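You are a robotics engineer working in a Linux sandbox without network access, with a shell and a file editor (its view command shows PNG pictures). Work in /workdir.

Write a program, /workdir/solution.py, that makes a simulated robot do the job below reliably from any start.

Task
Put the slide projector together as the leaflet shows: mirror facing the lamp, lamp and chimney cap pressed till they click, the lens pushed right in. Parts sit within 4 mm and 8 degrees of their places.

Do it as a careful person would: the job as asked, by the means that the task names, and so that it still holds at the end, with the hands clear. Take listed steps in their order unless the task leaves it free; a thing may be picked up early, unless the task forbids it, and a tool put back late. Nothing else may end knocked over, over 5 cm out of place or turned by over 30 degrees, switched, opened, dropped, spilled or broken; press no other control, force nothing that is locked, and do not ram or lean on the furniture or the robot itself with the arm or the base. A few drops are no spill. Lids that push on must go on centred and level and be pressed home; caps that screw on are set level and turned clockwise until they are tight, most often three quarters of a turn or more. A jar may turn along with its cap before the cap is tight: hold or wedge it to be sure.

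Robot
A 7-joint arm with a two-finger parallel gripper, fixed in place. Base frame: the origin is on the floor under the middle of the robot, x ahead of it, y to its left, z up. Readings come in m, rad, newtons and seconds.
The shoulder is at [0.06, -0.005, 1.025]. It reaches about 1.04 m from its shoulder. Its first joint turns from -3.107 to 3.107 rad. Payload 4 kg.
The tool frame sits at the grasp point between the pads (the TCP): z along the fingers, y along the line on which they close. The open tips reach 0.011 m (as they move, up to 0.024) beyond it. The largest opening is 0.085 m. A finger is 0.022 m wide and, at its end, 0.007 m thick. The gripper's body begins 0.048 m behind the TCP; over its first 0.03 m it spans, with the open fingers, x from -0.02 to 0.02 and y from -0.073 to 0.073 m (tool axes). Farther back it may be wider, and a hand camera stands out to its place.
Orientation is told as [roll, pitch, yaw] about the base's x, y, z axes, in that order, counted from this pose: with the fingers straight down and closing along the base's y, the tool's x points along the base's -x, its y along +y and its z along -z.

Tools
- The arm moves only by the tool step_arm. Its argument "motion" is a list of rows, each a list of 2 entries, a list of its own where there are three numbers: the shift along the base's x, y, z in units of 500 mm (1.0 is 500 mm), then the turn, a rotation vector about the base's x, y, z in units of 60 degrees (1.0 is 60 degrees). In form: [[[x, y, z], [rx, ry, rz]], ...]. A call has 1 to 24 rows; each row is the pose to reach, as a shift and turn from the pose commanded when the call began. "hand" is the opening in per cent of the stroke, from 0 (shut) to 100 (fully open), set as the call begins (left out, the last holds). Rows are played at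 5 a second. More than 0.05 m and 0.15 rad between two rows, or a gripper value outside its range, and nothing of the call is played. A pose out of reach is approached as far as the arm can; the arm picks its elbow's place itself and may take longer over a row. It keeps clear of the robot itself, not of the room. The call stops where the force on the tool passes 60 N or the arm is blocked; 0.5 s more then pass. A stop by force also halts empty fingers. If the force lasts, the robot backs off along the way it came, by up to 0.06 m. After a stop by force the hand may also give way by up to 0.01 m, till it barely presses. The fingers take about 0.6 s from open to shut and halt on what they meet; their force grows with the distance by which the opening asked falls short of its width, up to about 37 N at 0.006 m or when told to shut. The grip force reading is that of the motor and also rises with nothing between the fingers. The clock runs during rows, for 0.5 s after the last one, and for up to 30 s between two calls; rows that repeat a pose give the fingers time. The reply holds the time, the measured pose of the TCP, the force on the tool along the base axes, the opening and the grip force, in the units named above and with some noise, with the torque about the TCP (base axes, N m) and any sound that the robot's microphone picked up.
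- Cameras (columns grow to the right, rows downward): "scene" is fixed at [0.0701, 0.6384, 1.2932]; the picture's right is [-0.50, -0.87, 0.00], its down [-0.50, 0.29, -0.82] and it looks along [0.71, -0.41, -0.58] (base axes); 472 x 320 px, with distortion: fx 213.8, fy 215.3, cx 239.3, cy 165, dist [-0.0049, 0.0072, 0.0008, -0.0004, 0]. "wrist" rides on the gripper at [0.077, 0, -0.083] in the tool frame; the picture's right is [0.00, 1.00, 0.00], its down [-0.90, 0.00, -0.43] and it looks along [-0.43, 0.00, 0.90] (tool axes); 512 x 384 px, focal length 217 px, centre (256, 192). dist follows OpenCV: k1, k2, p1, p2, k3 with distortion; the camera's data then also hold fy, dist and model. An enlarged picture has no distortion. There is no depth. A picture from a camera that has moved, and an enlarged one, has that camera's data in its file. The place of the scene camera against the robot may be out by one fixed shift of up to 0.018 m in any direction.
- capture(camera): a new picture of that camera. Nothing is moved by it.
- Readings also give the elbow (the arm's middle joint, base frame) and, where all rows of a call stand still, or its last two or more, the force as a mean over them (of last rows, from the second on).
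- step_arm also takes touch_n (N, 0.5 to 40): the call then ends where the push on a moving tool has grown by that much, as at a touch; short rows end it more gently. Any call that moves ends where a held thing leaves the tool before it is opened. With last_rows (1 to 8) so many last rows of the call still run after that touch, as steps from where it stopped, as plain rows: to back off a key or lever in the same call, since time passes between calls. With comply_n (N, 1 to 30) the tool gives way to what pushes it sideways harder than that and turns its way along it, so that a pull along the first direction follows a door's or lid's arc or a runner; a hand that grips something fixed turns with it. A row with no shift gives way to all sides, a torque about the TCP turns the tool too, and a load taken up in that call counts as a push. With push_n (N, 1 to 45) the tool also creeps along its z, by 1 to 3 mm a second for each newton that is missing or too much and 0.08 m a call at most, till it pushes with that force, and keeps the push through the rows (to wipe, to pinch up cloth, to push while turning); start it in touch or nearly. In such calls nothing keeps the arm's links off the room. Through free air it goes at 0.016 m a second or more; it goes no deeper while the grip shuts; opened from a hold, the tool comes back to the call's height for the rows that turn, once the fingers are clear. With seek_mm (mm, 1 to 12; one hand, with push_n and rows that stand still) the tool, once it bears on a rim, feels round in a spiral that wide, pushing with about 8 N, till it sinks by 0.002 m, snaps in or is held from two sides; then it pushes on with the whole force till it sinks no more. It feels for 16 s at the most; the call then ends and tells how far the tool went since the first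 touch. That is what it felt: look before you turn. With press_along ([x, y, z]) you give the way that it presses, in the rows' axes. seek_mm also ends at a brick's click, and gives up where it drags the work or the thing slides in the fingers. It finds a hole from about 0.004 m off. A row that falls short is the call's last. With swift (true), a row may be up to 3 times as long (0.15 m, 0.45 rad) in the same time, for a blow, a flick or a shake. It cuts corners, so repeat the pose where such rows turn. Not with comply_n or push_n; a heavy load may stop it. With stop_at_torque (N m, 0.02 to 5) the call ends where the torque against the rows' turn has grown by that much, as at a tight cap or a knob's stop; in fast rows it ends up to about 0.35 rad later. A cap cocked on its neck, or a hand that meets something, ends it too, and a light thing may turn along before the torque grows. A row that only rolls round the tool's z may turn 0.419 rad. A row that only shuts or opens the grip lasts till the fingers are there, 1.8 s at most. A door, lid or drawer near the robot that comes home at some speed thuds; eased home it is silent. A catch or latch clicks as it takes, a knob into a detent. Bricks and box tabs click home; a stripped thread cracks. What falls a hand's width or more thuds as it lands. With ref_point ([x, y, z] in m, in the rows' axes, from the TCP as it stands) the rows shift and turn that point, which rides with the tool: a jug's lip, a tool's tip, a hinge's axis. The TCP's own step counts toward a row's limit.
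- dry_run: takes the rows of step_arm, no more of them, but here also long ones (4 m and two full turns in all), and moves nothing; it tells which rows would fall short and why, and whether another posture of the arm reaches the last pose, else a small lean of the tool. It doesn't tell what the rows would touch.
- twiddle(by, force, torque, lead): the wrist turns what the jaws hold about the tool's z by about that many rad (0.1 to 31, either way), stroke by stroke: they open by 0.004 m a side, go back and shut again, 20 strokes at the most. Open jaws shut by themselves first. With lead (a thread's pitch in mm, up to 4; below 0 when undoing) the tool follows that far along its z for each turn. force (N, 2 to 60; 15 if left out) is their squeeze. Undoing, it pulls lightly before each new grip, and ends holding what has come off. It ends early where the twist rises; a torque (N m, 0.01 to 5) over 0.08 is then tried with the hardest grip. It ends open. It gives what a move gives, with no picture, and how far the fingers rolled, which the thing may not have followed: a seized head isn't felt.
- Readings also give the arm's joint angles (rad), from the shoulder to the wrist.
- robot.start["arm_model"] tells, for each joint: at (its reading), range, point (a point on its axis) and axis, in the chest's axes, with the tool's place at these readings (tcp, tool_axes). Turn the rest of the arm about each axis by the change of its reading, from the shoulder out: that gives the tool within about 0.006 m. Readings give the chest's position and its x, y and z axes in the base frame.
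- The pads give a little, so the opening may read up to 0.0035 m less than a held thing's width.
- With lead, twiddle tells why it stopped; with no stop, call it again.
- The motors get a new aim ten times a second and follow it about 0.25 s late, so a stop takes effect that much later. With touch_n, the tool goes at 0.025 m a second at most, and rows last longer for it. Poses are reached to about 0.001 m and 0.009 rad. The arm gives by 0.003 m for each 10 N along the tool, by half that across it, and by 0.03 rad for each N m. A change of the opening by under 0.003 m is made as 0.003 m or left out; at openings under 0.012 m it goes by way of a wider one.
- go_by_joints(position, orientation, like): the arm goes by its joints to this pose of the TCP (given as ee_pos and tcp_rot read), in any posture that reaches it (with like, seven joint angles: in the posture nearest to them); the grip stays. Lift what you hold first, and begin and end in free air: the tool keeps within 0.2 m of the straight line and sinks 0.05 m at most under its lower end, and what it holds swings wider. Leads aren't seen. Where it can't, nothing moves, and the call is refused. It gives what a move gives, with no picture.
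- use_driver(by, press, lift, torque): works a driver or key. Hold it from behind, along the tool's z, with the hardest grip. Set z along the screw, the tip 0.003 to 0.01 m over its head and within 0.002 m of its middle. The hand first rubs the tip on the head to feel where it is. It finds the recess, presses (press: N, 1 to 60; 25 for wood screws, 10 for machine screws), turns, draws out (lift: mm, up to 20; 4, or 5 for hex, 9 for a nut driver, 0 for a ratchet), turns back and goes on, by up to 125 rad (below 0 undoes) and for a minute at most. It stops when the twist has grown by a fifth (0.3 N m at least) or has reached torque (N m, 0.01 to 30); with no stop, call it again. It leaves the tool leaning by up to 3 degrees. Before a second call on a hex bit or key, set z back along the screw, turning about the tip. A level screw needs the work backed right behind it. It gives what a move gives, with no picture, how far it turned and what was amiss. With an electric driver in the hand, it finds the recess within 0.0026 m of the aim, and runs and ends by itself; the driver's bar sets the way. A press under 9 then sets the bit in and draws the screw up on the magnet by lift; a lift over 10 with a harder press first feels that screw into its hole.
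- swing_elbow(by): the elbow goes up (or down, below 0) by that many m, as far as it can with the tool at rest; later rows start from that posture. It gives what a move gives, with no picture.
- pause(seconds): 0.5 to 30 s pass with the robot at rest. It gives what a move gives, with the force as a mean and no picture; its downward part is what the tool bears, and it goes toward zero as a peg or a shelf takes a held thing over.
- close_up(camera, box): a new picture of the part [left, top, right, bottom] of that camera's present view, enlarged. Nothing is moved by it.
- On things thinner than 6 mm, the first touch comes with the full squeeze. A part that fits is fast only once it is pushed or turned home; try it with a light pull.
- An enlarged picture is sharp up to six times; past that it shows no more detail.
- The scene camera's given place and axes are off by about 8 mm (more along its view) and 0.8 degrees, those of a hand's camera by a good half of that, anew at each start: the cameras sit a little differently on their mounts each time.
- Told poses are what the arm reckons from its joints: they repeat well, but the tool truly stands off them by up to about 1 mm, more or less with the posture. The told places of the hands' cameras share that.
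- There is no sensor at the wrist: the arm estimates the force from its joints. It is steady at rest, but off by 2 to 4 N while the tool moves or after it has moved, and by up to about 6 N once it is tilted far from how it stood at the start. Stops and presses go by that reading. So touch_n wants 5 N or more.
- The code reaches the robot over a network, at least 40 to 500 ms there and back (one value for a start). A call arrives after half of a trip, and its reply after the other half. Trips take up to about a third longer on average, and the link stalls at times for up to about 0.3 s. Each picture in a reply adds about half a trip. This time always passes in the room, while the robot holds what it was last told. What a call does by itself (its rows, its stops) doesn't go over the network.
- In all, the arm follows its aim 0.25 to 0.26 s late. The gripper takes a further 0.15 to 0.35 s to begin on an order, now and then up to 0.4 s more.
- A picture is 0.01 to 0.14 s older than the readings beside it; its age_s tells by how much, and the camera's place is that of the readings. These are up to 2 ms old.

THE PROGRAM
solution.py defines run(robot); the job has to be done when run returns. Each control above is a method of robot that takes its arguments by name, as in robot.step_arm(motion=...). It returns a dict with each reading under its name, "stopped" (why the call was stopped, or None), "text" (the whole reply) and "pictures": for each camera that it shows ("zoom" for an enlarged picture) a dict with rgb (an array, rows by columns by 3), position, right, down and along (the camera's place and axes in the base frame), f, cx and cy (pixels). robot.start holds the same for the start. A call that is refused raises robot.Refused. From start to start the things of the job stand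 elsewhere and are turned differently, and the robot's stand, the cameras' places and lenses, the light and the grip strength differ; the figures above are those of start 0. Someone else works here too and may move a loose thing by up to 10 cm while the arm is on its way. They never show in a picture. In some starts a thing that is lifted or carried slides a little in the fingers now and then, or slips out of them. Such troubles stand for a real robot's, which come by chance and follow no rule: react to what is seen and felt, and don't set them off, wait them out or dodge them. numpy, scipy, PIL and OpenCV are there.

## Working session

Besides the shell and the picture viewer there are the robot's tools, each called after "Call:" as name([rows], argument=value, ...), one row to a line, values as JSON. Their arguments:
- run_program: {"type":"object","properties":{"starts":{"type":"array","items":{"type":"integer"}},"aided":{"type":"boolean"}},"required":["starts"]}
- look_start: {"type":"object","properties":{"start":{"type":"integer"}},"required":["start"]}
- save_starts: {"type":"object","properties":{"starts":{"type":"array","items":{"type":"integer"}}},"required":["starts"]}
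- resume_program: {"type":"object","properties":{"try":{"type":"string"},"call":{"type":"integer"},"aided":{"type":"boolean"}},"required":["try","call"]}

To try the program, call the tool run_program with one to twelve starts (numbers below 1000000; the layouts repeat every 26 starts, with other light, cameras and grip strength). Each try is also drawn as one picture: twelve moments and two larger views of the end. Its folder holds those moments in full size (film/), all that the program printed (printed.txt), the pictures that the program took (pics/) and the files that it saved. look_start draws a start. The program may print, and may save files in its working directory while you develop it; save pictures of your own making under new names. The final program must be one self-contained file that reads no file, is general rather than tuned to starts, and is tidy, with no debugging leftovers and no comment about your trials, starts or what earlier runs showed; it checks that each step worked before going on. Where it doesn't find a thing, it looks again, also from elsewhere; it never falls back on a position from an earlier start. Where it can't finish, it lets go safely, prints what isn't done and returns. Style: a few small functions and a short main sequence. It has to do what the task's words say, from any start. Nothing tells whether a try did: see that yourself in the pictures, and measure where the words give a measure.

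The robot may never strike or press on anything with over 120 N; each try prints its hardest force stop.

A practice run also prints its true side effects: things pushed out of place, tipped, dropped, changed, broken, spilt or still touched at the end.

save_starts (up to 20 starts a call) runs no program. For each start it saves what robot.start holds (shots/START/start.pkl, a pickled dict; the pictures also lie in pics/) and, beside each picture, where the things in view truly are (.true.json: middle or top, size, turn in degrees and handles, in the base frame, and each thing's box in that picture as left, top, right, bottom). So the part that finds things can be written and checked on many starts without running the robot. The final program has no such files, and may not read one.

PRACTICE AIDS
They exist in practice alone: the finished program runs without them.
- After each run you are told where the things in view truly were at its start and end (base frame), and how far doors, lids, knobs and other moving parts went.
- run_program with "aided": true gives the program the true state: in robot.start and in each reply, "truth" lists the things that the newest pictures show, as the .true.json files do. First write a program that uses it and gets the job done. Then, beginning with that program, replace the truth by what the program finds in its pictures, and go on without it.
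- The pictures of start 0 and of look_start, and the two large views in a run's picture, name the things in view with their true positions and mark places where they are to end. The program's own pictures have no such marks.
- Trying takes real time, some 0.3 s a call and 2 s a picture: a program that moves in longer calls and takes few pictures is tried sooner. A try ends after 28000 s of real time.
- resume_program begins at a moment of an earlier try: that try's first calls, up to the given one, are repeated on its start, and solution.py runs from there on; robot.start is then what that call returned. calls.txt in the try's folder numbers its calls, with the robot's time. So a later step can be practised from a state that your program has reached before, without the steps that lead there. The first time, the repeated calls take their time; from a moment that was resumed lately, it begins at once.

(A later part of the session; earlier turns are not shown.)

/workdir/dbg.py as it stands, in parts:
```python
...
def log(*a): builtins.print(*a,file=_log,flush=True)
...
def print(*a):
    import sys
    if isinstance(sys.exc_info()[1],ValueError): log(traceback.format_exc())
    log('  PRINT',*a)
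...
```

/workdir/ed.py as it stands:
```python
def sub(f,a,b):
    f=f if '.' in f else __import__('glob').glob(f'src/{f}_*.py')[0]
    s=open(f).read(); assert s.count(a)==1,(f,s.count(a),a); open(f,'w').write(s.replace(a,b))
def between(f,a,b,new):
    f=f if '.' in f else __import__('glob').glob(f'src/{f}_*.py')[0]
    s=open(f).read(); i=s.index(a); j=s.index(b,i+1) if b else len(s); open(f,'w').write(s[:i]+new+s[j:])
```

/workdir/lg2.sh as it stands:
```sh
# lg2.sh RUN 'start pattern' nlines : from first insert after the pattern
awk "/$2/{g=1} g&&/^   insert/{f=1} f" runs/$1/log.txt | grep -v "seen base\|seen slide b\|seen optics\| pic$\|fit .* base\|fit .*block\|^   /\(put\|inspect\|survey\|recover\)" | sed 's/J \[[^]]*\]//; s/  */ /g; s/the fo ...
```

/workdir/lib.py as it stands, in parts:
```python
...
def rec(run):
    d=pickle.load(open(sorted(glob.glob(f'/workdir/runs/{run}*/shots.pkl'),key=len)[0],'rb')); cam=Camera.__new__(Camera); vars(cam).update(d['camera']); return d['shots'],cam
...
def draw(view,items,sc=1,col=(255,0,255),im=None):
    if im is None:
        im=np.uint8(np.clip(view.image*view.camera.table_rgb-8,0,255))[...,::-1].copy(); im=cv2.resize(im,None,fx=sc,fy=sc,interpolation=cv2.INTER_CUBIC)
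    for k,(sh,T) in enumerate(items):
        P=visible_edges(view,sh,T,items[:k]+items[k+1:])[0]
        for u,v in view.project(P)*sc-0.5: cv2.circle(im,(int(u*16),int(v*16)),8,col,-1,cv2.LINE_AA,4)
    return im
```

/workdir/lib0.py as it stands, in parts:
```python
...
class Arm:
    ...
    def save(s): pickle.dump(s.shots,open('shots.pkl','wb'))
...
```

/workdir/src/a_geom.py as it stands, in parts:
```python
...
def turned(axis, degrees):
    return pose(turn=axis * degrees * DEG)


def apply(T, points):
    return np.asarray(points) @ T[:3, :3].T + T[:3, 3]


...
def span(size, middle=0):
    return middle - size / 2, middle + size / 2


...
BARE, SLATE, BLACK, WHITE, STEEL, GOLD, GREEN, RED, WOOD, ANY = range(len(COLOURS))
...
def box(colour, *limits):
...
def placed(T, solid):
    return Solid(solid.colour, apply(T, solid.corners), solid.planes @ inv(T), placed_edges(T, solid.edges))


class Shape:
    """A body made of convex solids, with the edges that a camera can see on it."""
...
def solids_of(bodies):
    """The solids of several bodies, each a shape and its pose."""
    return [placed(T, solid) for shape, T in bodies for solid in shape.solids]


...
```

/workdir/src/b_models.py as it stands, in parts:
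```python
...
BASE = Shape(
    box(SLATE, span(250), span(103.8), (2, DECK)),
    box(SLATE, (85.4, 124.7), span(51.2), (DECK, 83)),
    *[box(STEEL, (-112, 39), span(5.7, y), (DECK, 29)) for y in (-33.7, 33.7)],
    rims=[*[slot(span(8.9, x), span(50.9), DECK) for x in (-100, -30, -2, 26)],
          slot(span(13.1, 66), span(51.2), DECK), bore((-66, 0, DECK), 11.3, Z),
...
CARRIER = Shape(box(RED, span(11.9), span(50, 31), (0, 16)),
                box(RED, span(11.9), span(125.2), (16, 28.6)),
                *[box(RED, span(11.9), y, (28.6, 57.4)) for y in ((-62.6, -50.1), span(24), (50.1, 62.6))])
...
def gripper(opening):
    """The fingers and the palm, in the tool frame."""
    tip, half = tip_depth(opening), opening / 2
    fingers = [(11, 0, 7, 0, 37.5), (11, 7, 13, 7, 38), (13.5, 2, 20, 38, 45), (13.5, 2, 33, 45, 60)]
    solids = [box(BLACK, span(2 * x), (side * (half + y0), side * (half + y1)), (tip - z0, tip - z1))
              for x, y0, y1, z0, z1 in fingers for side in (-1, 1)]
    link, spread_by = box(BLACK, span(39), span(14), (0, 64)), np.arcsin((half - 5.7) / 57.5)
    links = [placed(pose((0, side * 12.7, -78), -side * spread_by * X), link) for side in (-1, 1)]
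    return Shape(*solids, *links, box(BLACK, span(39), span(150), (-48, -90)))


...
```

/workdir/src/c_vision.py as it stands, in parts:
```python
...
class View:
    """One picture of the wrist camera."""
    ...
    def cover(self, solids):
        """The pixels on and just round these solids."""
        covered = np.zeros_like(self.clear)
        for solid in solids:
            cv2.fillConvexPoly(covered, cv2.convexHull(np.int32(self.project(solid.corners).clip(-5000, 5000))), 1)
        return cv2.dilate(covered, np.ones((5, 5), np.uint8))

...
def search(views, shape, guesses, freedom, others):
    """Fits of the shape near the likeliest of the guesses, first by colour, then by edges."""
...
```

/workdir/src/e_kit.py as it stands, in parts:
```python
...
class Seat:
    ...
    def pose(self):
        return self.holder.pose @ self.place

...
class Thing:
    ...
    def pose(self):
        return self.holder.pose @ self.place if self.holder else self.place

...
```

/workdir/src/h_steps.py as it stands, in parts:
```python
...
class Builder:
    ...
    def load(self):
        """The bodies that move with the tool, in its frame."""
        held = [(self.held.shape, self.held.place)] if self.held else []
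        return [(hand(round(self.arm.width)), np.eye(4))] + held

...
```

```bash
cd /workdir && cat lib.py sv.py zz.py cm.py; ls runs | tail -12; grep -n "TROUBLE" runs/044_start172/log.txt | head -20
```

```text
import os,time,sys,glob,pickle,json
os.environ['OMP_NUM_THREADS']=os.environ['OPENBLAS_NUM_THREADS']='1'
exec(compile(''.join(open(f).read() for f in sorted(glob.glob('/workdir/src/[a-h]_*.py'))),'/workdir/solution.py','exec'))
np.set_printoptions(precision=2,suppress=True,linewidth=180)
def rec(run):
    d=pickle.load(open(sorted(glob.glob(f'/workdir/runs/{run}*/shots.pkl'),key=len)[0],'rb')); cam=Camera.__new__(Camera); vars(cam).update(d['camera']); return d['shots'],cam
def vw(cam,s):
    v=View(cam,s['pic']); return v.without(solids_of([(gripper(round(s['width'])),v.tool)]))
def draw(view,items,sc=1,col=(255,0,255),im=None):
    if im is None:
        im=np.uint8(np.clip(view.image*view.camera.table_rgb-8,0,255))[...,::-1].copy(); im=cv2.resize(im,None,fx=sc,fy=sc,interpolation=cv2.INTER_CUBIC)
    for k,(sh,T) in enumerate(items):
        P=visible_edges(view,sh,T,items[:k]+items[k+1:])[0]
        for u,v in view.project(P)*sc-0.5: cv2.circle(im,(int(u*16),int(v*16)),8,col,-1,cv2.LINE_AA,4)
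    return im
# show shots: python3 sv.py RUN call call ...   (draws the believed things over the pictures)
from lib import *
shots,cam=rec(sys.argv[1]); sc=Scene(); S={t.name:t.shape for t in sc.things}; ims=[]
for c in sys.argv[2:]:
    raw=c.endswith('r'); s=[s for s in shots if s['call']==int(c.rstrip('r'))][0]; cam.mount=s.get('mount',cam.mount); v=vw(cam,s)
    items=[] if raw else [(S[n],T) for n,(T,h) in s.get('things',{}).items()]
    im=draw(v,[]); im=np.uint8(255*(im/255.)**0.7); im=draw(v,items,im=im)
    if not raw and s.get('fits') and s['fits'][-1][3]<0.4 and s['fits'][-1][0] in S: draw(v,[(S[s['fits'][-1][0]],s['fits'][-1][2])],col=(255,255,0),im=im)
    cv2.putText(im,c,(5,20),0,0.6,(0,0,255),2); ims.append(cv2.resize(im,(512,384)))
while len(ims)%min(3,len(ims)): ims.append(0*ims[0])
n=min(3,len(ims)); cv2.imwrite('m1.png',np.vstack([np.hstack(ims[i:i+n]) for i in range(0,len(ims),n)]))
# zoom on the fingers: zz.py RUN calls
from lib import *
shots,cam=rec(sys.argv[1]); sc=Scene(); S={t.name:t.shape for t in sc.things}; ims=[]
for c in sys.argv[2:]:
    s=[s for s in shots if s['call']==int(c)][0]; cam.mount=s.get('mount',cam.mount); v=vw(cam,s)
    items=[(S[n],T) for n,(T,h) in s.get('things',{}).items() if 'slide' in n and 'block' not in n]
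    for it in ([],items):
        im=draw(v,[],4); im=np.uint8(255*(im/255.)**0.7); im=draw(v,it,4,im=im); u,w=(v.project(apply(v.tool,(0,0,50)))*4).astype(int)
        ims.append(im[max(w-330,0):max(w-330,0)+700,u-110:u+110])
cv2.imwrite('m1.png',np.hstack(ims))
# very compact per-part log: python3 cm.py RUNGLOB [part]
import sys,glob,re
for f in sorted(glob.glob(f'runs/{sys.argv[1]}*/log.txt')):
    out=[]; o=''; ins=False; lows=[]
    for l in open(f):
        l=l.strip(); w=l.split()
        if not w: continue
        if l.startswith('=='): out.append(o); o=' '.join(x[:4] for x in l.split('(')[0][3:].split())+':'
        elif w[0]=='fit':
            v=[float(x) for x in re.findall(r'-?\d+\.\d*',l)[1:7]]; m=max(map(abs,v[:3])); a=max(map(abs,v[3:])); n=l.split(']')[1].split()
            if (float(w[1])<0.3 or m>3.5 or a>3.5) and not (n[1]=='lamp' and float(w[1])>0.25 and a<4): o+=f' {n[1][:4]}{w[1][1:]}({m:.0f},{a:.0f}°)'
        elif w[0] in('press','pinch','draw_base_nearer'): o+=' |'+w[0][:5]; ins=True; last=w[0]
        elif w[0] in('pick','put','inspect'): last=w[0]; ins=False
        elif w[0]=='hold':
            a,b=[[float(x) for x in g.split()] for g in re.findall(r'\[([^]]*)\]',l)[:2]]
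            if max(map(abs,a))>3 or max(map(abs,b))>2.5: o+=f'<slid{a}err{b}>'.replace(' ','')
        elif w[0]=='insert': o+=' '; ins=True
        elif w[0]=='/insert': ins=False
        elif w[0]=='plan' and 'base' not in l and 'hood' not in l[18:] and 'carrier' not in l[20:]: o+=' PLAN'+('-' if 'None' in l else '>')
        elif w[0][0]=='#' and w[1]!='pic':
            if ins and 'seek' in l: o+='S'
            elif ins and 'push_n' in l: o+=re.search(r'push_n=(\d)',l).group(1).replace('6','')
            m=re.search(r'heard: (\w+)',l)
            if m: o+='*' if m.group(1)=='snap' else '*'+m.group(1)
        elif w[0]=='INSTALLED':
            v=[float(x) for x in re.findall(r'-?\d+\.\d*',l)[:3]]
            if v[0]>1.5 or abs(v[1])>1.5 or v[2]>2.5: o+=str(v).replace(' ','')
        elif w[0]=='!!': o+=' !!'+l[11:].replace('the arm stopped: stopped in row','row').replace('the force on the tool changed','touch;').split(';')[0][:45]+'!!'
        elif w[0]=='find' and ('False' in l or float(re.search(r'(True|False) (\S+)',l).group(2))<0.2): o+=' f:'+''.join(x[:4] for x in w[1:3] if not x.isdigit())+('+' if 'True' in l else '-')+re.search(r'(True|False) (\S+)',l).group(2)[1:]
        elif 'Error' in l: o+=' '+l
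        elif w[0]=='end': o+=' END '+w[1]
    out.append(o); res=[]
    for o in out:
        if o and (len(sys.argv)<3 or sys.argv[2] in o[:10]) and not o.strip().endswith(':') and (not res or o!=res[-1]): res.append(o.strip())
    print('##',f.split('/')[1][4:],' '.join(res))
043_start4
043_start7
044_start154
044_start164
044_start167
044_start168
044_start169
044_start170
044_start171
044_start172
044_start176
044_start177
48:  !! TROUBLE the lamp lies the other way round
230:  !! TROUBLE the arm stopped: stopped in row 5: the held thing left the tool; the commanded pose is now the measured one
643:  !! TROUBLE the slide block is not where it was
674:  !! TROUBLE the slide block is not where it was
705:  !! TROUBLE the slide block is not where it was
710:  !! TROUBLE the arm stopped: stopped in row 16: the held thing left the tool; the commanded pose is now the measured one
739:  !! TROUBLE the slide carrier is not in sight
767:  !! TROUBLE the slide carrier is not in sight
795:  !! TROUBLE the slide carrier is not in sight
823:  !! TROUBLE the slide carrier is not in sight
825:  !! TROUBLE it failed too often
```

```bash
cd /workdir && cat > gm.py <<'E'
from lib import *
shots,cam=rec(sys.argv[1]); ims=[]
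for w in (3,12,25,40,50,85):
    c=[s for s in shots if abs(s['width']-w)<3 and s['pic']['f']<230]
    if not c: continue
    s=c[len(c)//2]; cam.mount=s.get('mount',cam.mount); v=View(cam,s['pic'])
    im=draw(v,[]); im=np.uint8(255*(im/255.)**0.55)
    m=v.cover(solids_of([(gripper(round(s['width'])),v.tool)]))
    im=cv2.resize(im,None,fx=1.5,fy=1.5); m=cv2.resize(m,None,fx=1.5,fy=1.5,interpolation=0)
    cv2.drawContours(im,cv2.findContours(m,cv2.RETR_LIST,1)[0],-1,(255,0,255),1)
    cv2.putText(im,f"{s['call']} w{s['width']:.0f}",(5,320),0,0.6,(0,0,255),2); ims.append(im[290:])
while len(ims)%2: ims.append(0*ims[0])
cv2.imwrite('m1.png',np.vstack([np.hstack(ims[i:i+2]) for i in range(0,len(ims),2)]))
E
python3 gm.py 044_start177
```

```text
(no output)
```

View /workdir/m1.png

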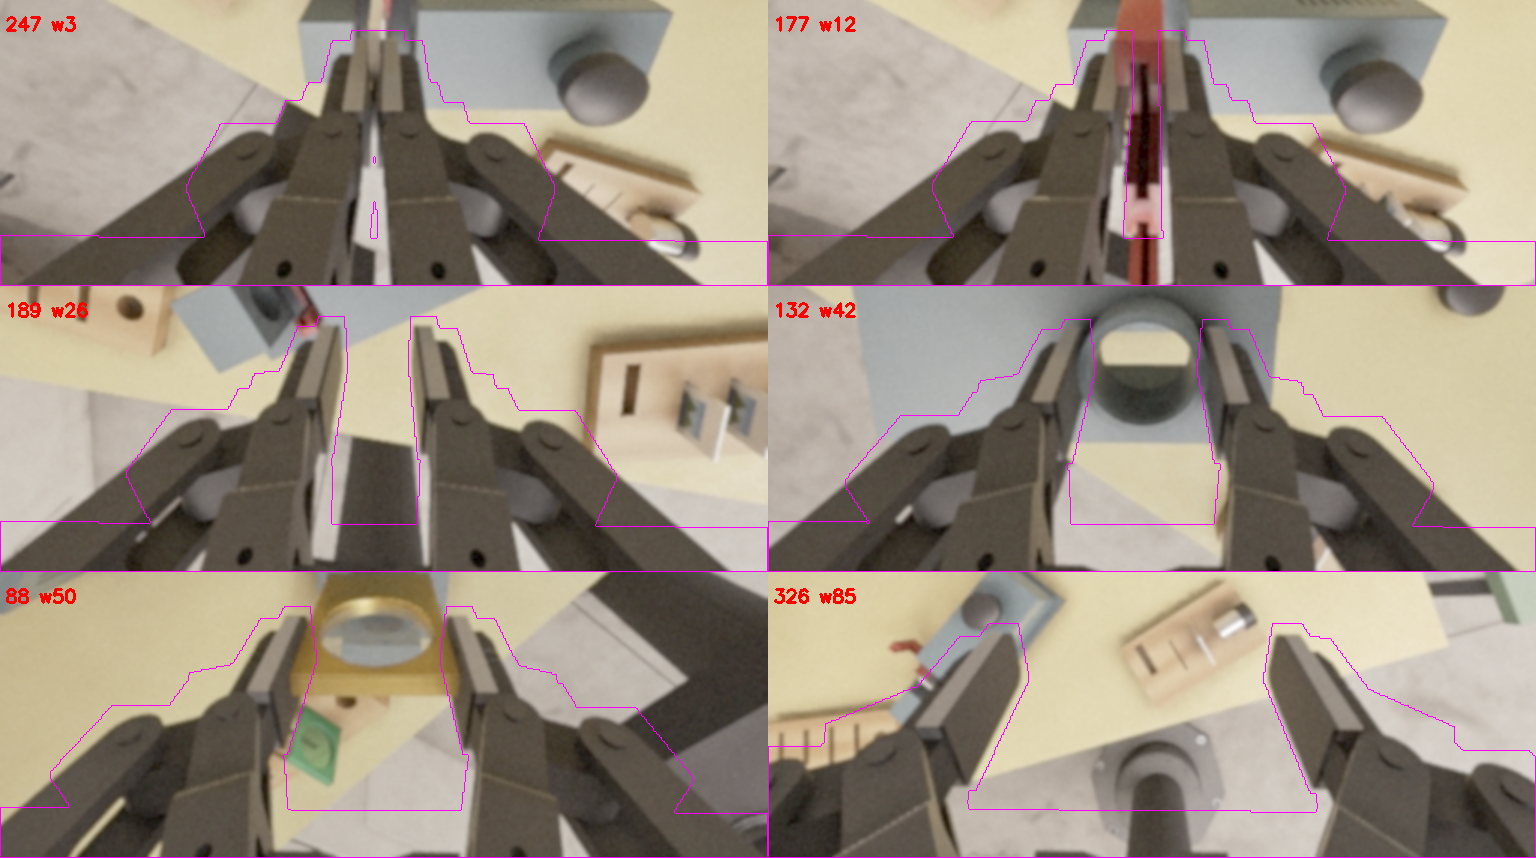

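```bash
cd /workdir && cat > e26.py <<'E'
from ed import *
between('b','    link, spread_by =','    return Shape(*solids, *links','''    splay = np.arcsin((half - 5.7) / 57.5)
    bars = [(12.7, -78, splay, box(BLACK, span(39), span(14), (0, 64))),
            (half + 26, tip - 50, splay - 0.58, box(BLACK, span(27), span(13), (0, -45)))]
    links = [placed(pose((0, side * y, z), -side * angle * X), bar) for y, z, angle, bar in bars for side in (-1, 1)]
''')
E
python3 e26.py; python3 gm.py 044_start177
```

```text
(no output)
```

View /workdir/m1.png

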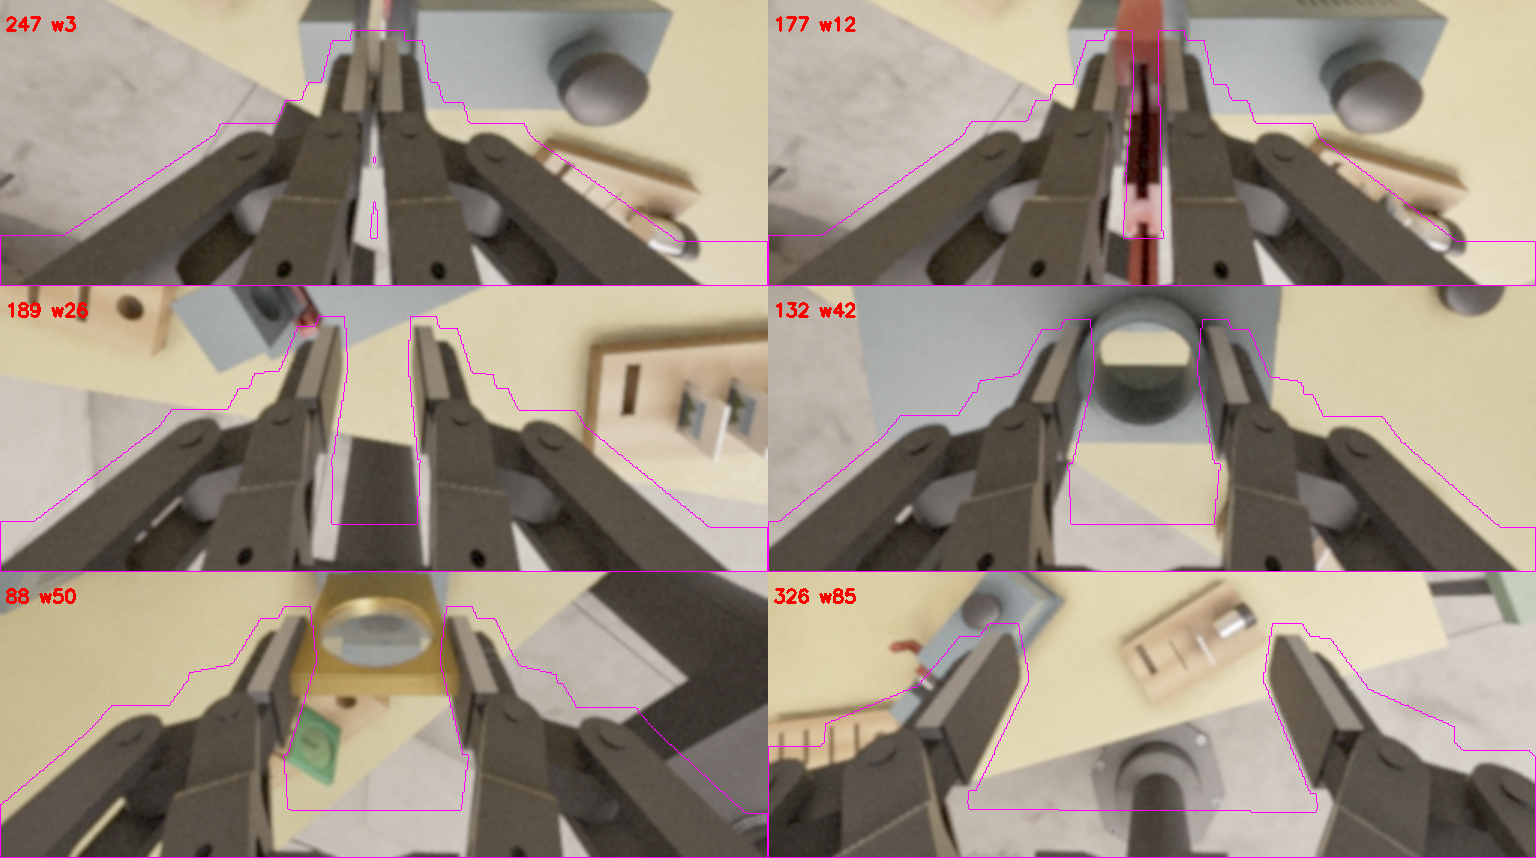

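```bash
cd /workdir && cat ss.py; cat > cs.py <<'E'
# true carrier pose relative to true base once seated; and believed errors at the last look before each slide insert
from lib import *
rows=[]
for f in sorted(glob.glob('runs/04[0-4]*/shots.pkl')+glob.glob('runs/039*/shots.pkl')):
    d=pickle.load(open(f,'rb')); S=d['shots']
    for s in S:
        th=s.get('things',{}); T={t['name']:t for t in s['truth']}
        held=[n for n in ('first slide','second slide') if th.get(n,(0,0))[1]=='arm']
        if held and s['pic']['f']>230 and 'slide carrier' in T and 'projector base' in T and th['slide carrier'][1]=='base':
            b,c=T['projector base'],T['slide carrier']; R=turned(Z,b['yaw'])[:3,:3]
            rel=R.T@(np.array(c['centre'])-b['centre'])*1e3
            eb=R.T@(apply(th['base'][0],BASE.middle)-np.array(b['centre'])*1e3)
            ec=R.T@(apply(th['slide carrier'][0],CARRIER.middle)-np.array(c['centre'])*1e3)
            nom=th['base'][0]@pose((66,-31,8)); en=R.T@(apply(nom,CARRIER.middle)-np.array(c['centre'])*1e3)
            y=31 if held[0][0]=='f' else -31
            et=R.T@(apply(th['slide carrier'][0],(0,y,57))-apply(nom,(0,y,57)))
            rows.append([*rel,c['tilt'],(c['yaw']-b['yaw']+90)%180-90,*eb[:2],*ec[:2],*en[:2],*et[:2],y])
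rows=np.array(rows); np.save('cs.npy',rows)
print('rel xyz tilt yaw | base err | carrier err | nominal err | top vs nominal')
print(len(rows)); print(rows.mean(0)); print(rows.std(0)); print(rows.min(0)); print(rows.max(0))
E
python3 cs.py
```

```text
# slide insertions: believed-minus-true offset of slide against carrier along the groove (mm) at the last look, and what followed
from lib import *
import re
rows=[]
for d in sorted(sum([glob.glob(f'runs/{r}_start*') for r in sys.argv[1:]],[])):
    L=open(d+'/log.txt').read().split('\n'); h=c=None; o=''
    for i,l in enumerate(L):
        m=re.match(r'    hold (first|second) slide slid .*err \[([^]]*)\]',l)
        if m: h=(m[1],np.array(m[2].split(),float),i)
        m=re.match(r'    seen slide carrier err \[([^]]*)\]',l)
        if m: c=np.array(m[1].split(),float)
        m=re.match(r'    seen base err \[([^]]*)\]',l)
        if m: b=np.array(m[1].split(),float)
        if l=='   insert' and h and i-h[2]<9:
            m=re.search(r'\] \[([^]]*)\] F.* w ([\d.]+)',L[i+1])
            if not m or float(m[2])>10: continue
            R=Rotation.from_euler('xyz',np.array(m[1].split(),float),degrees=True).as_matrix()@DOWN[:3,:3]
            txt=' '.join(L[i+1:i+5]); k='S' if 'seek' in txt else '2' if 'touch_n=11' in txt else '-'
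            rows.append((h[1][0]-(c@R)[0],h[1][1]-(c@R)[1],h[1][0],(c@R)[0],(b@R)[0],k,h[0][0],d[5:]))
for k in '-2S':
    A=np.array([r[:5] for r in rows if r[5]==k]); print(k,len(A),'mean',A.mean(0),'rms',np.sqrt((A**2).mean(0)))
print([(round(r[0],1),round(r[1],1),r[6]) for r in rows if r[5]=='S'].__repr__().replace('np.float64','').replace(' ',''))
rel xyz tilt yaw | base err | carrier err | nominal err | top vs nominal
102
[ 65.96 -31.07  -4.96   0.12  -0.05  -0.18   0.06  -0.07   0.25  -0.14   0.11   0.07   0.05  -0.61]
[ 0.53  0.68  0.39  1.18  0.32  0.77  0.74  0.67  0.81  0.69  0.91  0.39  0.58 30.99]
[ 64.71 -33.05  -5.     0.    -1.    -1.97  -1.81  -1.6   -1.48  -1.65  -1.92  -0.88  -0.86 -31.  ]
[ 67.21 -29.06  -1.    12.     1.     1.54   1.92   1.6    3.18   1.99   3.14   1.15   1.91  31.  ]
```

```bash
cd /workdir && grep -l "seen slide carrier.*/1[0-9]" runs/04*/log.txt runs/039*/log.txt | head -30; python3 - <<'E'
import numpy as np
r=np.load('/workdir/cs.npy'); np.set_printoptions(precision=1,suppress=True,linewidth=150)
print(r[r[:,3]>0.5]); print(r[abs(r[:,12])>1.2])
E
python3 ss.py 039 040 041 042 044
```

```text
runs/040_start110/log.txt
runs/040_start97/log.txt
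runs/044_start169/log.txt
runs/044_start170/log.txt
[[ 65.6 -33.   -1.   12.    0.   -0.2   0.5  -0.3   2.4   0.2   2.4  -0.6  -0.2  31. ]]
[[ 65.5 -31.5  -5.    0.    0.   -0.3  -1.8  -0.4  -0.4  -0.1  -1.9  -0.4   1.8  31. ]
 [ 66.4 -30.3  -5.    0.    0.    0.2   0.2  -0.5   0.7  -0.4  -0.8   0.1   1.8  31. ]
 [ 65.7 -30.7  -5.    0.    0.   -0.    0.6   0.4   1.8   0.3   0.5  -0.3   1.9 -31. ]
 [ 65.9 -32.1  -5.    0.    0.    0.2   0.6   0.5   3.2   0.4   2.   -0.2   1.8 -31. ]]
- 70 mean [ 0.53  0.03  0.56  0.03 -0.13] rms [0.9  0.47 1.1  0.69 0.8 ]
2 2 mean [ 0.82 -0.61  0.85  0.03  0.07] rms [0.82 0.67 1.01 0.59 0.5 ]
S 22 mean [ 1.24  0.29  0.89 -0.34 -0.14] rms [1.75 0.57 1.19 1.11 0.6 ]
[((2.5),(-0.0),'s'),((1.1),(0.0),'f'),((1.1),(-0.0),'s'),((1.5),(0.0),'f'),((0.3),(-0.4),'f'),((0.6),(0.4),'f'),((0.5),(-0.1),'f'),((2.6),(0.3),'s'),((0.1),(0.1),'f'),((1.0),(-0.6),'f'),((-0.2),(0.2),'s'),((-0.8),(0.9),'f'),((1.4),(0.6),'f'),((1.6),(0.3),'f'),((0.5),(0.0),'f'),((0.5),(0.2),'s'),((0.1),(-0.1),'f'),((0.7),(0.3),'s'),((1.4),(0.6),'f'),((2.4),(1.4),'s'),((4.4),(1.2),'s'),((3.9),(1.1),'s')]
```

```bash
cd /workdir && python3 cm.py 044_start169; python3 cm.py 040_start97;  python3 cm.py 040_start110; python3 cm.py 044_start170; sh lg2.sh runs/044_start169 '== slide carrier' 150 | cut -c1-170 | grep -v "pic$" | head -150
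```

```text
## start169 lamp: lamp.19(0,0°) lamp.19(0,0°)<slid[-3.4,-0.3,-0.1]err[1.7,-0.2,0.5]><slid[-3.3,0.6,-0.3]err[1.5,-1.1,0.8]> 12* mirr: [1.8,-0.2,2.8] rear cond: 123 fron cond: 123 heat filt: 1 hood: 12 chim cap: 123* slid carr:<slid[-3.1,-2.0,-0.0]err[1.8,1.6,-0.4]><slid[-3.3,-1.2,-0.5]err[1.6,0.7,0.7]> S1 slid.50(3,5°) slid.57(7,11°) slid.60(7,12°) !!the slide carrier sits askew!! slid carr: S1 slid.56(11,11°) slid.28(0,1°) slid.56(5,1°) !!the slide carrier sits askew!! slid carr:<slid[-3.1,-1.4,-1.5]err[0.5,0.6,1.5]><slid[-3.3,-1.6,-2.1]err[1.1,0.7,1.9]> S1 slid.29(1,0°) slid.26(0,0°) !!the slide carrier sits askew!! slid carr: S1 slid.27(0,0°) slid.29(0,0°) slid.56(4,1°) !!the slide carrier sits askew!! slid carr: S firs slid:<slid[-3.1,-1.7,-0.4]err[3.0,1.4,-0.7]><slid[-3.1,-1.3,-0.9]err[3.0,1.1,-1.0]> seco slid: 1 lens:  slid.29(1,1°) END 1513s
## start97 lamp: lamp.21(1,0°) lamp.21(1,0°) lamp.17(1,0°) lamp.17(0,0°) 12* heat filt: 12 chim cap: 123* slid carr: 11 slid.54(5,10°) !!the slide carrier sits askew!! slid carr: 1 lens:  END 997s
## start110 lamp: lamp.22(0,1°) lamp.25(2,1°) lamp.22(0,0°) lamp.24(3,0°) lamp.24(3,0°) 123* rear cond: 12 fron cond: 123 heat filt: 123 hood: 1 chim cap: 12* slid carr: 11 slid.55(1,4°)[2.3,0.7,5.0] firs slid: !!row 3: touch!! firs slid: PLAN> 1 !!row 3: touch!! firs slid: 1S seco slid: 1S1 lens:  END 1184s
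## start170 lamp: lamp.22(0,0°) lamp.22(0,0°) lamp.22(0,0°) lamp.22(0,0°) lamp.19(0,0°) lamp.19(0,0°) !!row 5: the held thing left the tool!! lamp: lamp.20(0,0°) lamp.20(0,0°) lamp.21(0,0°) lamp.21(0,0°) lamp.22(0,1°) lamp.22(0,1°)*thud !!row 6: the held thing left the tool!! lamp: lamp.22(1,2°) lamp.41(8,5°) lamp.21(0,0°) lamp.21(0,0°) 12* mirr: 12 heat filt: 123 hood: hood.59(6,4°)<slid[1.8,0.8,4.3]err[0.1,-1.0,-0.2]> hood.59(4,1°)<slid[2.6,-0.0,4.2]err[-0.7,-0.0,-0.9]> 12 chim cap: 123* slid carr: !!row 5: the held thing left the tool!! slid carr:  slid.60(7,9°) lens:  END 1245sawk: fatal: cannot open file `runs/runs/044_start169/log.txt' for reading: No such file or directory
```

```bash
cd /workdir && cat > hs.py <<'E'
import sys,glob,re,numpy as np
np.set_printoptions(precision=1,suppress=True,linewidth=170)
for d in sorted(sum([glob.glob(f'runs/{r}_start*') for r in sys.argv[1:]],[])):
    t=open(d+'/log.txt').read(); m=re.search(r'mount \[([^]]*)\]',t)
    H=[(n,np.array(a.split(),float),np.array(b.split(),float)) for n,a,b in re.findall(r'hold (.*?) slid \[([^]]*)\] err \[([^]]*)\]',t)]
    if not m or not H: continue
    sl=[h for h in H if h[0].endswith(' slide')]
    print(d[5:].ljust(13),np.array(m[1].split(),float),'slid',np.median([h[1] for h in H],0),'err',np.median([h[2] for h in H],0),'slides',np.median([h[1][0] for h in sl]).round(1),np.median([h[2][0] for h in sl]).round(1))
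E
python3 hs.py 040 041 042 044 2>/dev/null
```

```text
040_start105  [-0.1  2.6  4.9 -1.2 -1.1  2.2] slid [-1.  -0.1 -0.7] err [-0.1  0.2  0.5] slides nan nan
040_start108  [ 1.5 -0.8 -1.  -4.2  3.4  2.7] slid [-1.4  0.6 -0.2] err [ 0.3 -0.6  0.2] slides -0.2 0.6
040_start110  [-6.9 -0.4  7.1 -1.2  5.8 -2.1] slid [ 0.2 -0.2 -0.2] err [-0.3 -0.1  0.1] slides 0.6 -0.3
040_start126  [ 2.8  0.9 -4.  -0.3 -0.6 -2.2] slid [-0.2 -0.4 -0.5] err [0.  0.5 0.6] slides 0.6 -0.2
040_start127  [-0.2 -0.8 -1.9 -1.8  1.9 -3.5] slid [ 0.3 -0.5  0.1] err [-0.3  0.4  0.6] slides 0.7 0.6
040_start86   [ 1.4  0.1 -3.  -1.9 -1.9  2.3] slid [-1.7 -0.3  0. ] err [1.  0.1 0.2] slides -1.0 1.8
040_start87   [ 0.7 -1.1 -0.5 -4.3 -0.4 -3.7] slid [-0.6  0.9 -0.1] err [ 0.  -0.8  0.9] slides -0.4 1.2
040_start88   [-5.  -2.8  0.9  1.3  1.1  1.9] slid [ 1.   0.9 -0.5] err [-0.3 -0.8  0.5] slides 1.9 -0.4
040_start91   [-1.7 -2.5  4.8  2.9 -4.9  3.8] slid [ 0.1  0.8 -0.2] err [ 0.  -0.4  0.2] slides 0.2 0.7
040_start95   [-0.6  0.4  8.5 -0.1 -1.5  2. ] slid [ 0.1 -0.4 -0.2] err [-0.5  0.1  0.3] slides -0.2 1.0
040_start96   [-2.7 -1.   3.1  4.4  4.8 -2. ] slid [0.2 0.3 0.3] err [-0.5 -0.2  0.5] slides 0.3 0.8
040_start97   [-0.1  2.3 -6.  -0.7 -5.  -0.3] slid [ 0.6  0.5 -0.4] err [-0.9 -0.8  0.9] slides 2.5 -1.6
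041_start131  [-4.2  4.  -0.5  0.8  3.8  2.4] slid [ 0.6 -0.5 -0.2] err [-0.4  0.2  0.5] slides 0.6 0.9
041_start136  [-3.7  6.9  6.9  2.6 -4.2 -1.4] slid [-0.1  1.1 -0.5] err [-0.6 -0.5  0.6] slides -0.4 0.8
041_start138  [ -0.2  -5.8 -10.4  -2.    1.7   2.5] slid [-1.1  0.6 -0.3] err [ 0.3 -0.6  0.2] slides -1.5 1.2
041_start139  [ 0.1  2.  -8.8  0.3  0.6  0.6] slid [ 0.3 -0.8 -0.2] err [-0.8  0.8  1.2] slides -0.8 1.6
041_start147  [-1.5  2.7  0.1 -6.8 -0.1  0.1] slid [-1.6  0.2 -0.1] err [ 0.7 -0.2  0.5] slides -1.5 2.2
041_start148  [ 0.1 -2.4  2.  -0.5  0.6  3.8] slid [ 0.6 -0.7  0.2] err [-1.1  0.6  0.9] slides nan nan
041_start149  [ 4.1  0.5 -5.7  1.2  3.4  0.2] slid [ 0.3 -0.2  0. ] err [-0.1  0.1  0.6] slides 0.9 0.0
041_start152  [ 1.1  2.9  1.5  3.4 -3.7  2.5] slid [ 1.3 -0.7 -0.1] err [-1.1  0.3  0.5] slides 1.2 -0.4
041_start153  [ 2.6  4.4 -6.2 -0.3 -4.2  1.8] slid [-0.6 -0.6 -0.7] err [0.7 0.6 0.3] slides -0.6 1.5
042_start140  [-1.5 -3.3 -0.4  5.   1.4  8. ] slid [0.4 0.9 0.1] err [-0.5 -0.6  0.6] slides 0.2 0.3
042_start148  [ 0.1 -2.4  2.  -0.5  0.6  3.7] slid [ 0.4 -0.3 -0.5] err [-0.8  0.4  1. ] slides 0.2 1.2
042_start155  [-4.2 -0.5  4.4  0.2  3.1 -0.3] slid [ 0.8  1.  -0.5] err [-0.2 -0.7  0.5] slides 2.0 -0.6
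042_start156  [-0.8 -1.3  0.6  2.1  4.8  2.6] slid [1.6 0.2 0.1] err [-1.4 -0.1  0.5] slides 1.6 -0.7
042_start158  [-2.5 -0.4  4.   3.3 -1.2  2.1] slid [ 1.2  0.5 -0.1] err [-0.4 -0.2  0.6] slides 0.1 0.8
042_start159  [ 4.5 -1.  -5.5 -0.6  1.8 -4.3] slid [-0.2  0.3 -0.5] err [ 0.2 -0.1  0.3] slides 0.2 0.8
042_start160  [-2.2  1.9  2.1 -0.9  3.   4. ] slid [-0.6 -0.1 -0.6] err [0.6 0.1 0.3] slides -0.8 1.0
042_start161  [-3.2 -1.4  3.2  3.5  0.5  0.1] slid [-0.2 -1.2  0.3] err [-0.3  0.7  0.2] slides 1.0 0.1
042_start163  [-0.3 -4.1 -5.5 -7.  -1.2 -0.8] slid [ 0.9  0.2 -0.5] err [-0.6 -0.2  0.8] slides 1.2 -0.4
044_start154  [ 2.2  0.9  3.3 -4.4  0.7 -1.5] slid [ 0.3  0.2 -0.3] err [-0.1  0.1 -0.2] slides 0.6 0.3
044_start164  [ 2.  -2.5  1.6 -0.9  3.2  2. ] slid [ 0.8  0.5 -0.5] err [-0.8 -0.2  0.8] slides 0.6 0.4
044_start167  [-1.7  1.2 -2.3  0.   2.6 -0.1] slid [ 0.5  0.4 -0.5] err [-0.5 -0.2  0.4] slides 0.4 0.6
044_start168  [-2.1  0.2  2.4 -3.3  4.6  2.1] slid [0.3 0.2 0.4] err [-0.2  0.1  0.2] slides 0.0 0.9
044_start169  [ 2.7  1.1  2.  -4.2  3.9 -2.2] slid [-2.5 -1.4 -0.9] err [0.8 0.8 0.5] slides -2.9 2.7
044_start170  [-4.4 -3.6  6.3  4.8  1.6 -0.9] slid [ 0.9  0.2 -0.2] err [-0.5  0.   0. ] slides 1.2 0.0
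044_start171  [ 2.1 -2.3  3.5 -4.1 -0.  -2.5] slid [-0.8  0.6 -0.1] err [ 0.1 -0.4  0.3] slides 0.1 0.2
044_start172  [-2.9  2.6  7.   1.   1.6  2.1] slid [-0.6  0.9 -0.4] err [ 0.3 -0.6  0.4] slides nan nan
044_start176  [ 5.5 -1.3 -5.3  2.  -1.2 -5.3] slid [-0.2  0.7 -0.2] err [ 0.1 -0.3  0.2] slides 0.5 0.1
044_start177  [-3.8  3.9  6.8  5.2 -0.5  1.8] slid [-0.2 -0.8 -0.7] err [-0.1  0.5  0.4] slides -0.9 0.8
```

```bash
cd /workdir && grep -v "pic$" runs/044_start169/log.txt | grep -E "seen|hold|mount|pick|put|==|touch_n=10" | cut -c1-130 | head -60
```

```text
    seen base err [ 0.7 -1.4  0.5] yaw 0.3 tilt 0.0/0 0.5s
    seen base err [ 1.  -1.5  0.5] yaw 0.3 tilt 0.0/0 0.5s
    seen base err [ 0.9 -1.1  0.5] yaw 0.2 tilt 0.0/0 0.5s
   mount [ 2.7  1.1  2.  -4.2  3.9 -2.2] [586.1  59.8 740. ]
== lamp  (151s real)
   pick
    seen base err [ 1.1 -1.4  0.5] yaw 0.4 tilt 0.1/0 0.6s
    seen optics block err [ 2.9 -2.1 -0.4] yaw -0.1 tilt 0.1/0 0.5s
    seen lamp err [ 2.9 -1.2 -0.5] yaw 158.6 tilt 90.0/90 1.1s
    seen hood err [ 1.2 -1.6 -0.2] yaw -0.1 tilt 0.0/0 0.2s
    seen lamp err [ 3.  -1.2 -0.5] yaw 159.0 tilt 90.0/90 1.1s
    seen lamp err [ 3.2 -1.1 -0.5] yaw 158.9 tilt 90.0/90 1.2s
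  #23 78.6s 3 touch_n=10 [638.3 223.8 772.2] [ -15.  -14. -169.] F [-1.5 -1.   0.9] w 32.9 J [ 0.1  1.2 -0.5  0.7  0.2  1.4 -0.2]
   /pick 
   put
    seen base err [ 0.3 -1.1  0.5] yaw 0.2 tilt 0.1/0 0.4s
    seen slide block  0.5s
    seen chimney cap err [ 0.7 -2.2  0.4] yaw -66.8 tilt 0.1/0 0.2s
    seen base err [ 0.3 -1.   0.5] yaw 0.2 tilt 0.1/0 0.4s
    hold lamp slid [-3.4 -0.3 -0.1] err [ 1.7 -0.2  0.5] .5] yaw 178.9 tilt 0.3/0
    hold lamp slid [-3.3  0.6 -0.3] err [ 1.5 -1.1  0.8] .3] yaw 178.9 tilt 0.3/0
    seen base err [ 0.4 -1.7  0.5] yaw 0.2 tilt 0.1/0 0.5s
   /put 
    seen base err [ 0.4 -1.2  0.5] yaw 0.1 tilt 0.1/0 0.6s
    seen lamp err [ 0.6 -1.6 -1.1] yaw 179.2 tilt 0.2/0 0.3s
== mirror  (228s real)
   pick
    seen optics block err [ 2.2 -0.5 -0.4] yaw -0.2 tilt 0.1/0 0.5s
    seen hood err [ 2.4 -1.3 -0.2] yaw -0.4 tilt 0.0/0 0.2s
    seen optics block err [ 2.1 -0.5 -0.4] yaw -0.1 tilt 0.1/0 0.4s
    seen mirror err [ 2.1 -0.7 -0.1] yaw -0.0 tilt 0.3/0 0.2s
    seen optics block err [ 1.8 -0.5 -0.4] yaw -0.2 tilt 0.1/0 0.5s
    seen mirror err [ 1.7 -0.6 -0. ] yaw -0.1 tilt 0.3/0 0.2s
  #46 133.5s 3 touch_n=10 [463.2 379.7 809.6] [  0.  -0. -88.] F [-0.9  0.5  1.5] w 63.5 J [ 0.7  0.8 -0.   1.4  0.1  0.9  0.8]
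   /pick 
   put
    seen base err [ 1.3 -1.   0.5] yaw 0.3 tilt 0.1/0 0.6s
    seen optics block err [ 2.3 -0.8 -0.4] yaw -0.3 tilt 0.1/0 0.3s
    seen hood err [ 1.3 -1.  -0.2] yaw -0.1 tilt 0.0/0 0.3s
    seen chimney cap err [ 1.2 -1.5  0.4] yaw -67.0 tilt 0.1/0 0.2s
    seen base err [ 1.3 -1.   0.5] yaw 0.3 tilt 0.1/0 0.7s
    hold mirror slid [ 0.3 -1.7 -1. ] err [-1.   1.2  0.6] 0.6] yaw -0.1 tilt 0.3/0
    hold mirror slid [ 0.3 -1.7 -0.5] err [-1.   1.2  0.3] 0.3] yaw -0.1 tilt 0.2/0
    seen base err [ 1.1 -1.   0.5] yaw 0.3 tilt 0.1/0 0.5s
   /put 
    seen base err [ 1.4 -0.9  0.5] yaw 0.2 tilt 0.1/0 0.7s
    seen mirror err [ 1.6  0.9 -1.2] yaw -0.0 tilt 2.7/0 0.3s
== rear condenser  (275s real)
   pick
    seen optics block err [ 1.8 -1.  -0.4] yaw -0.2 tilt 0.1/0 0.4s
    seen optics block err [ 1.8 -1.  -0.4] yaw -0.2 tilt 0.1/0 0.4s
    seen rear condenser err [ 1.5 -1.  -0. ] yaw -0.2 tilt 0.0/0 0.2s
    seen optics block err [ 1.6 -1.1 -0.4] yaw -0.2 tilt 0.1/0 0.3s
    seen rear condenser err [ 1.2 -1.1  0. ] yaw -0.2 tilt 0.1/0 0.2s
  #65 174.5s 3 touch_n=10 [462.7 416.9 809.7] [ 0. -0. 92.] F [ 0.2 -0.3  1.9] w 63.5 J [ 1.   0.9  0.3  1.3 -0.3  1.  -2.1]
   /pick 
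   put
    seen base err [ 0.7 -1.1  0.5] yaw 0.3 tilt 0.1/0 0.6s
    seen base err [ 0.7 -1.1  0.5] yaw 0.3 tilt 0.1/0 0.6s
    hold rear condenser slid [-1.9  1.  -0.8] err [ 0.4 -1.4  0.7] -0.7] yaw 0.2 tilt 0.2/0
```

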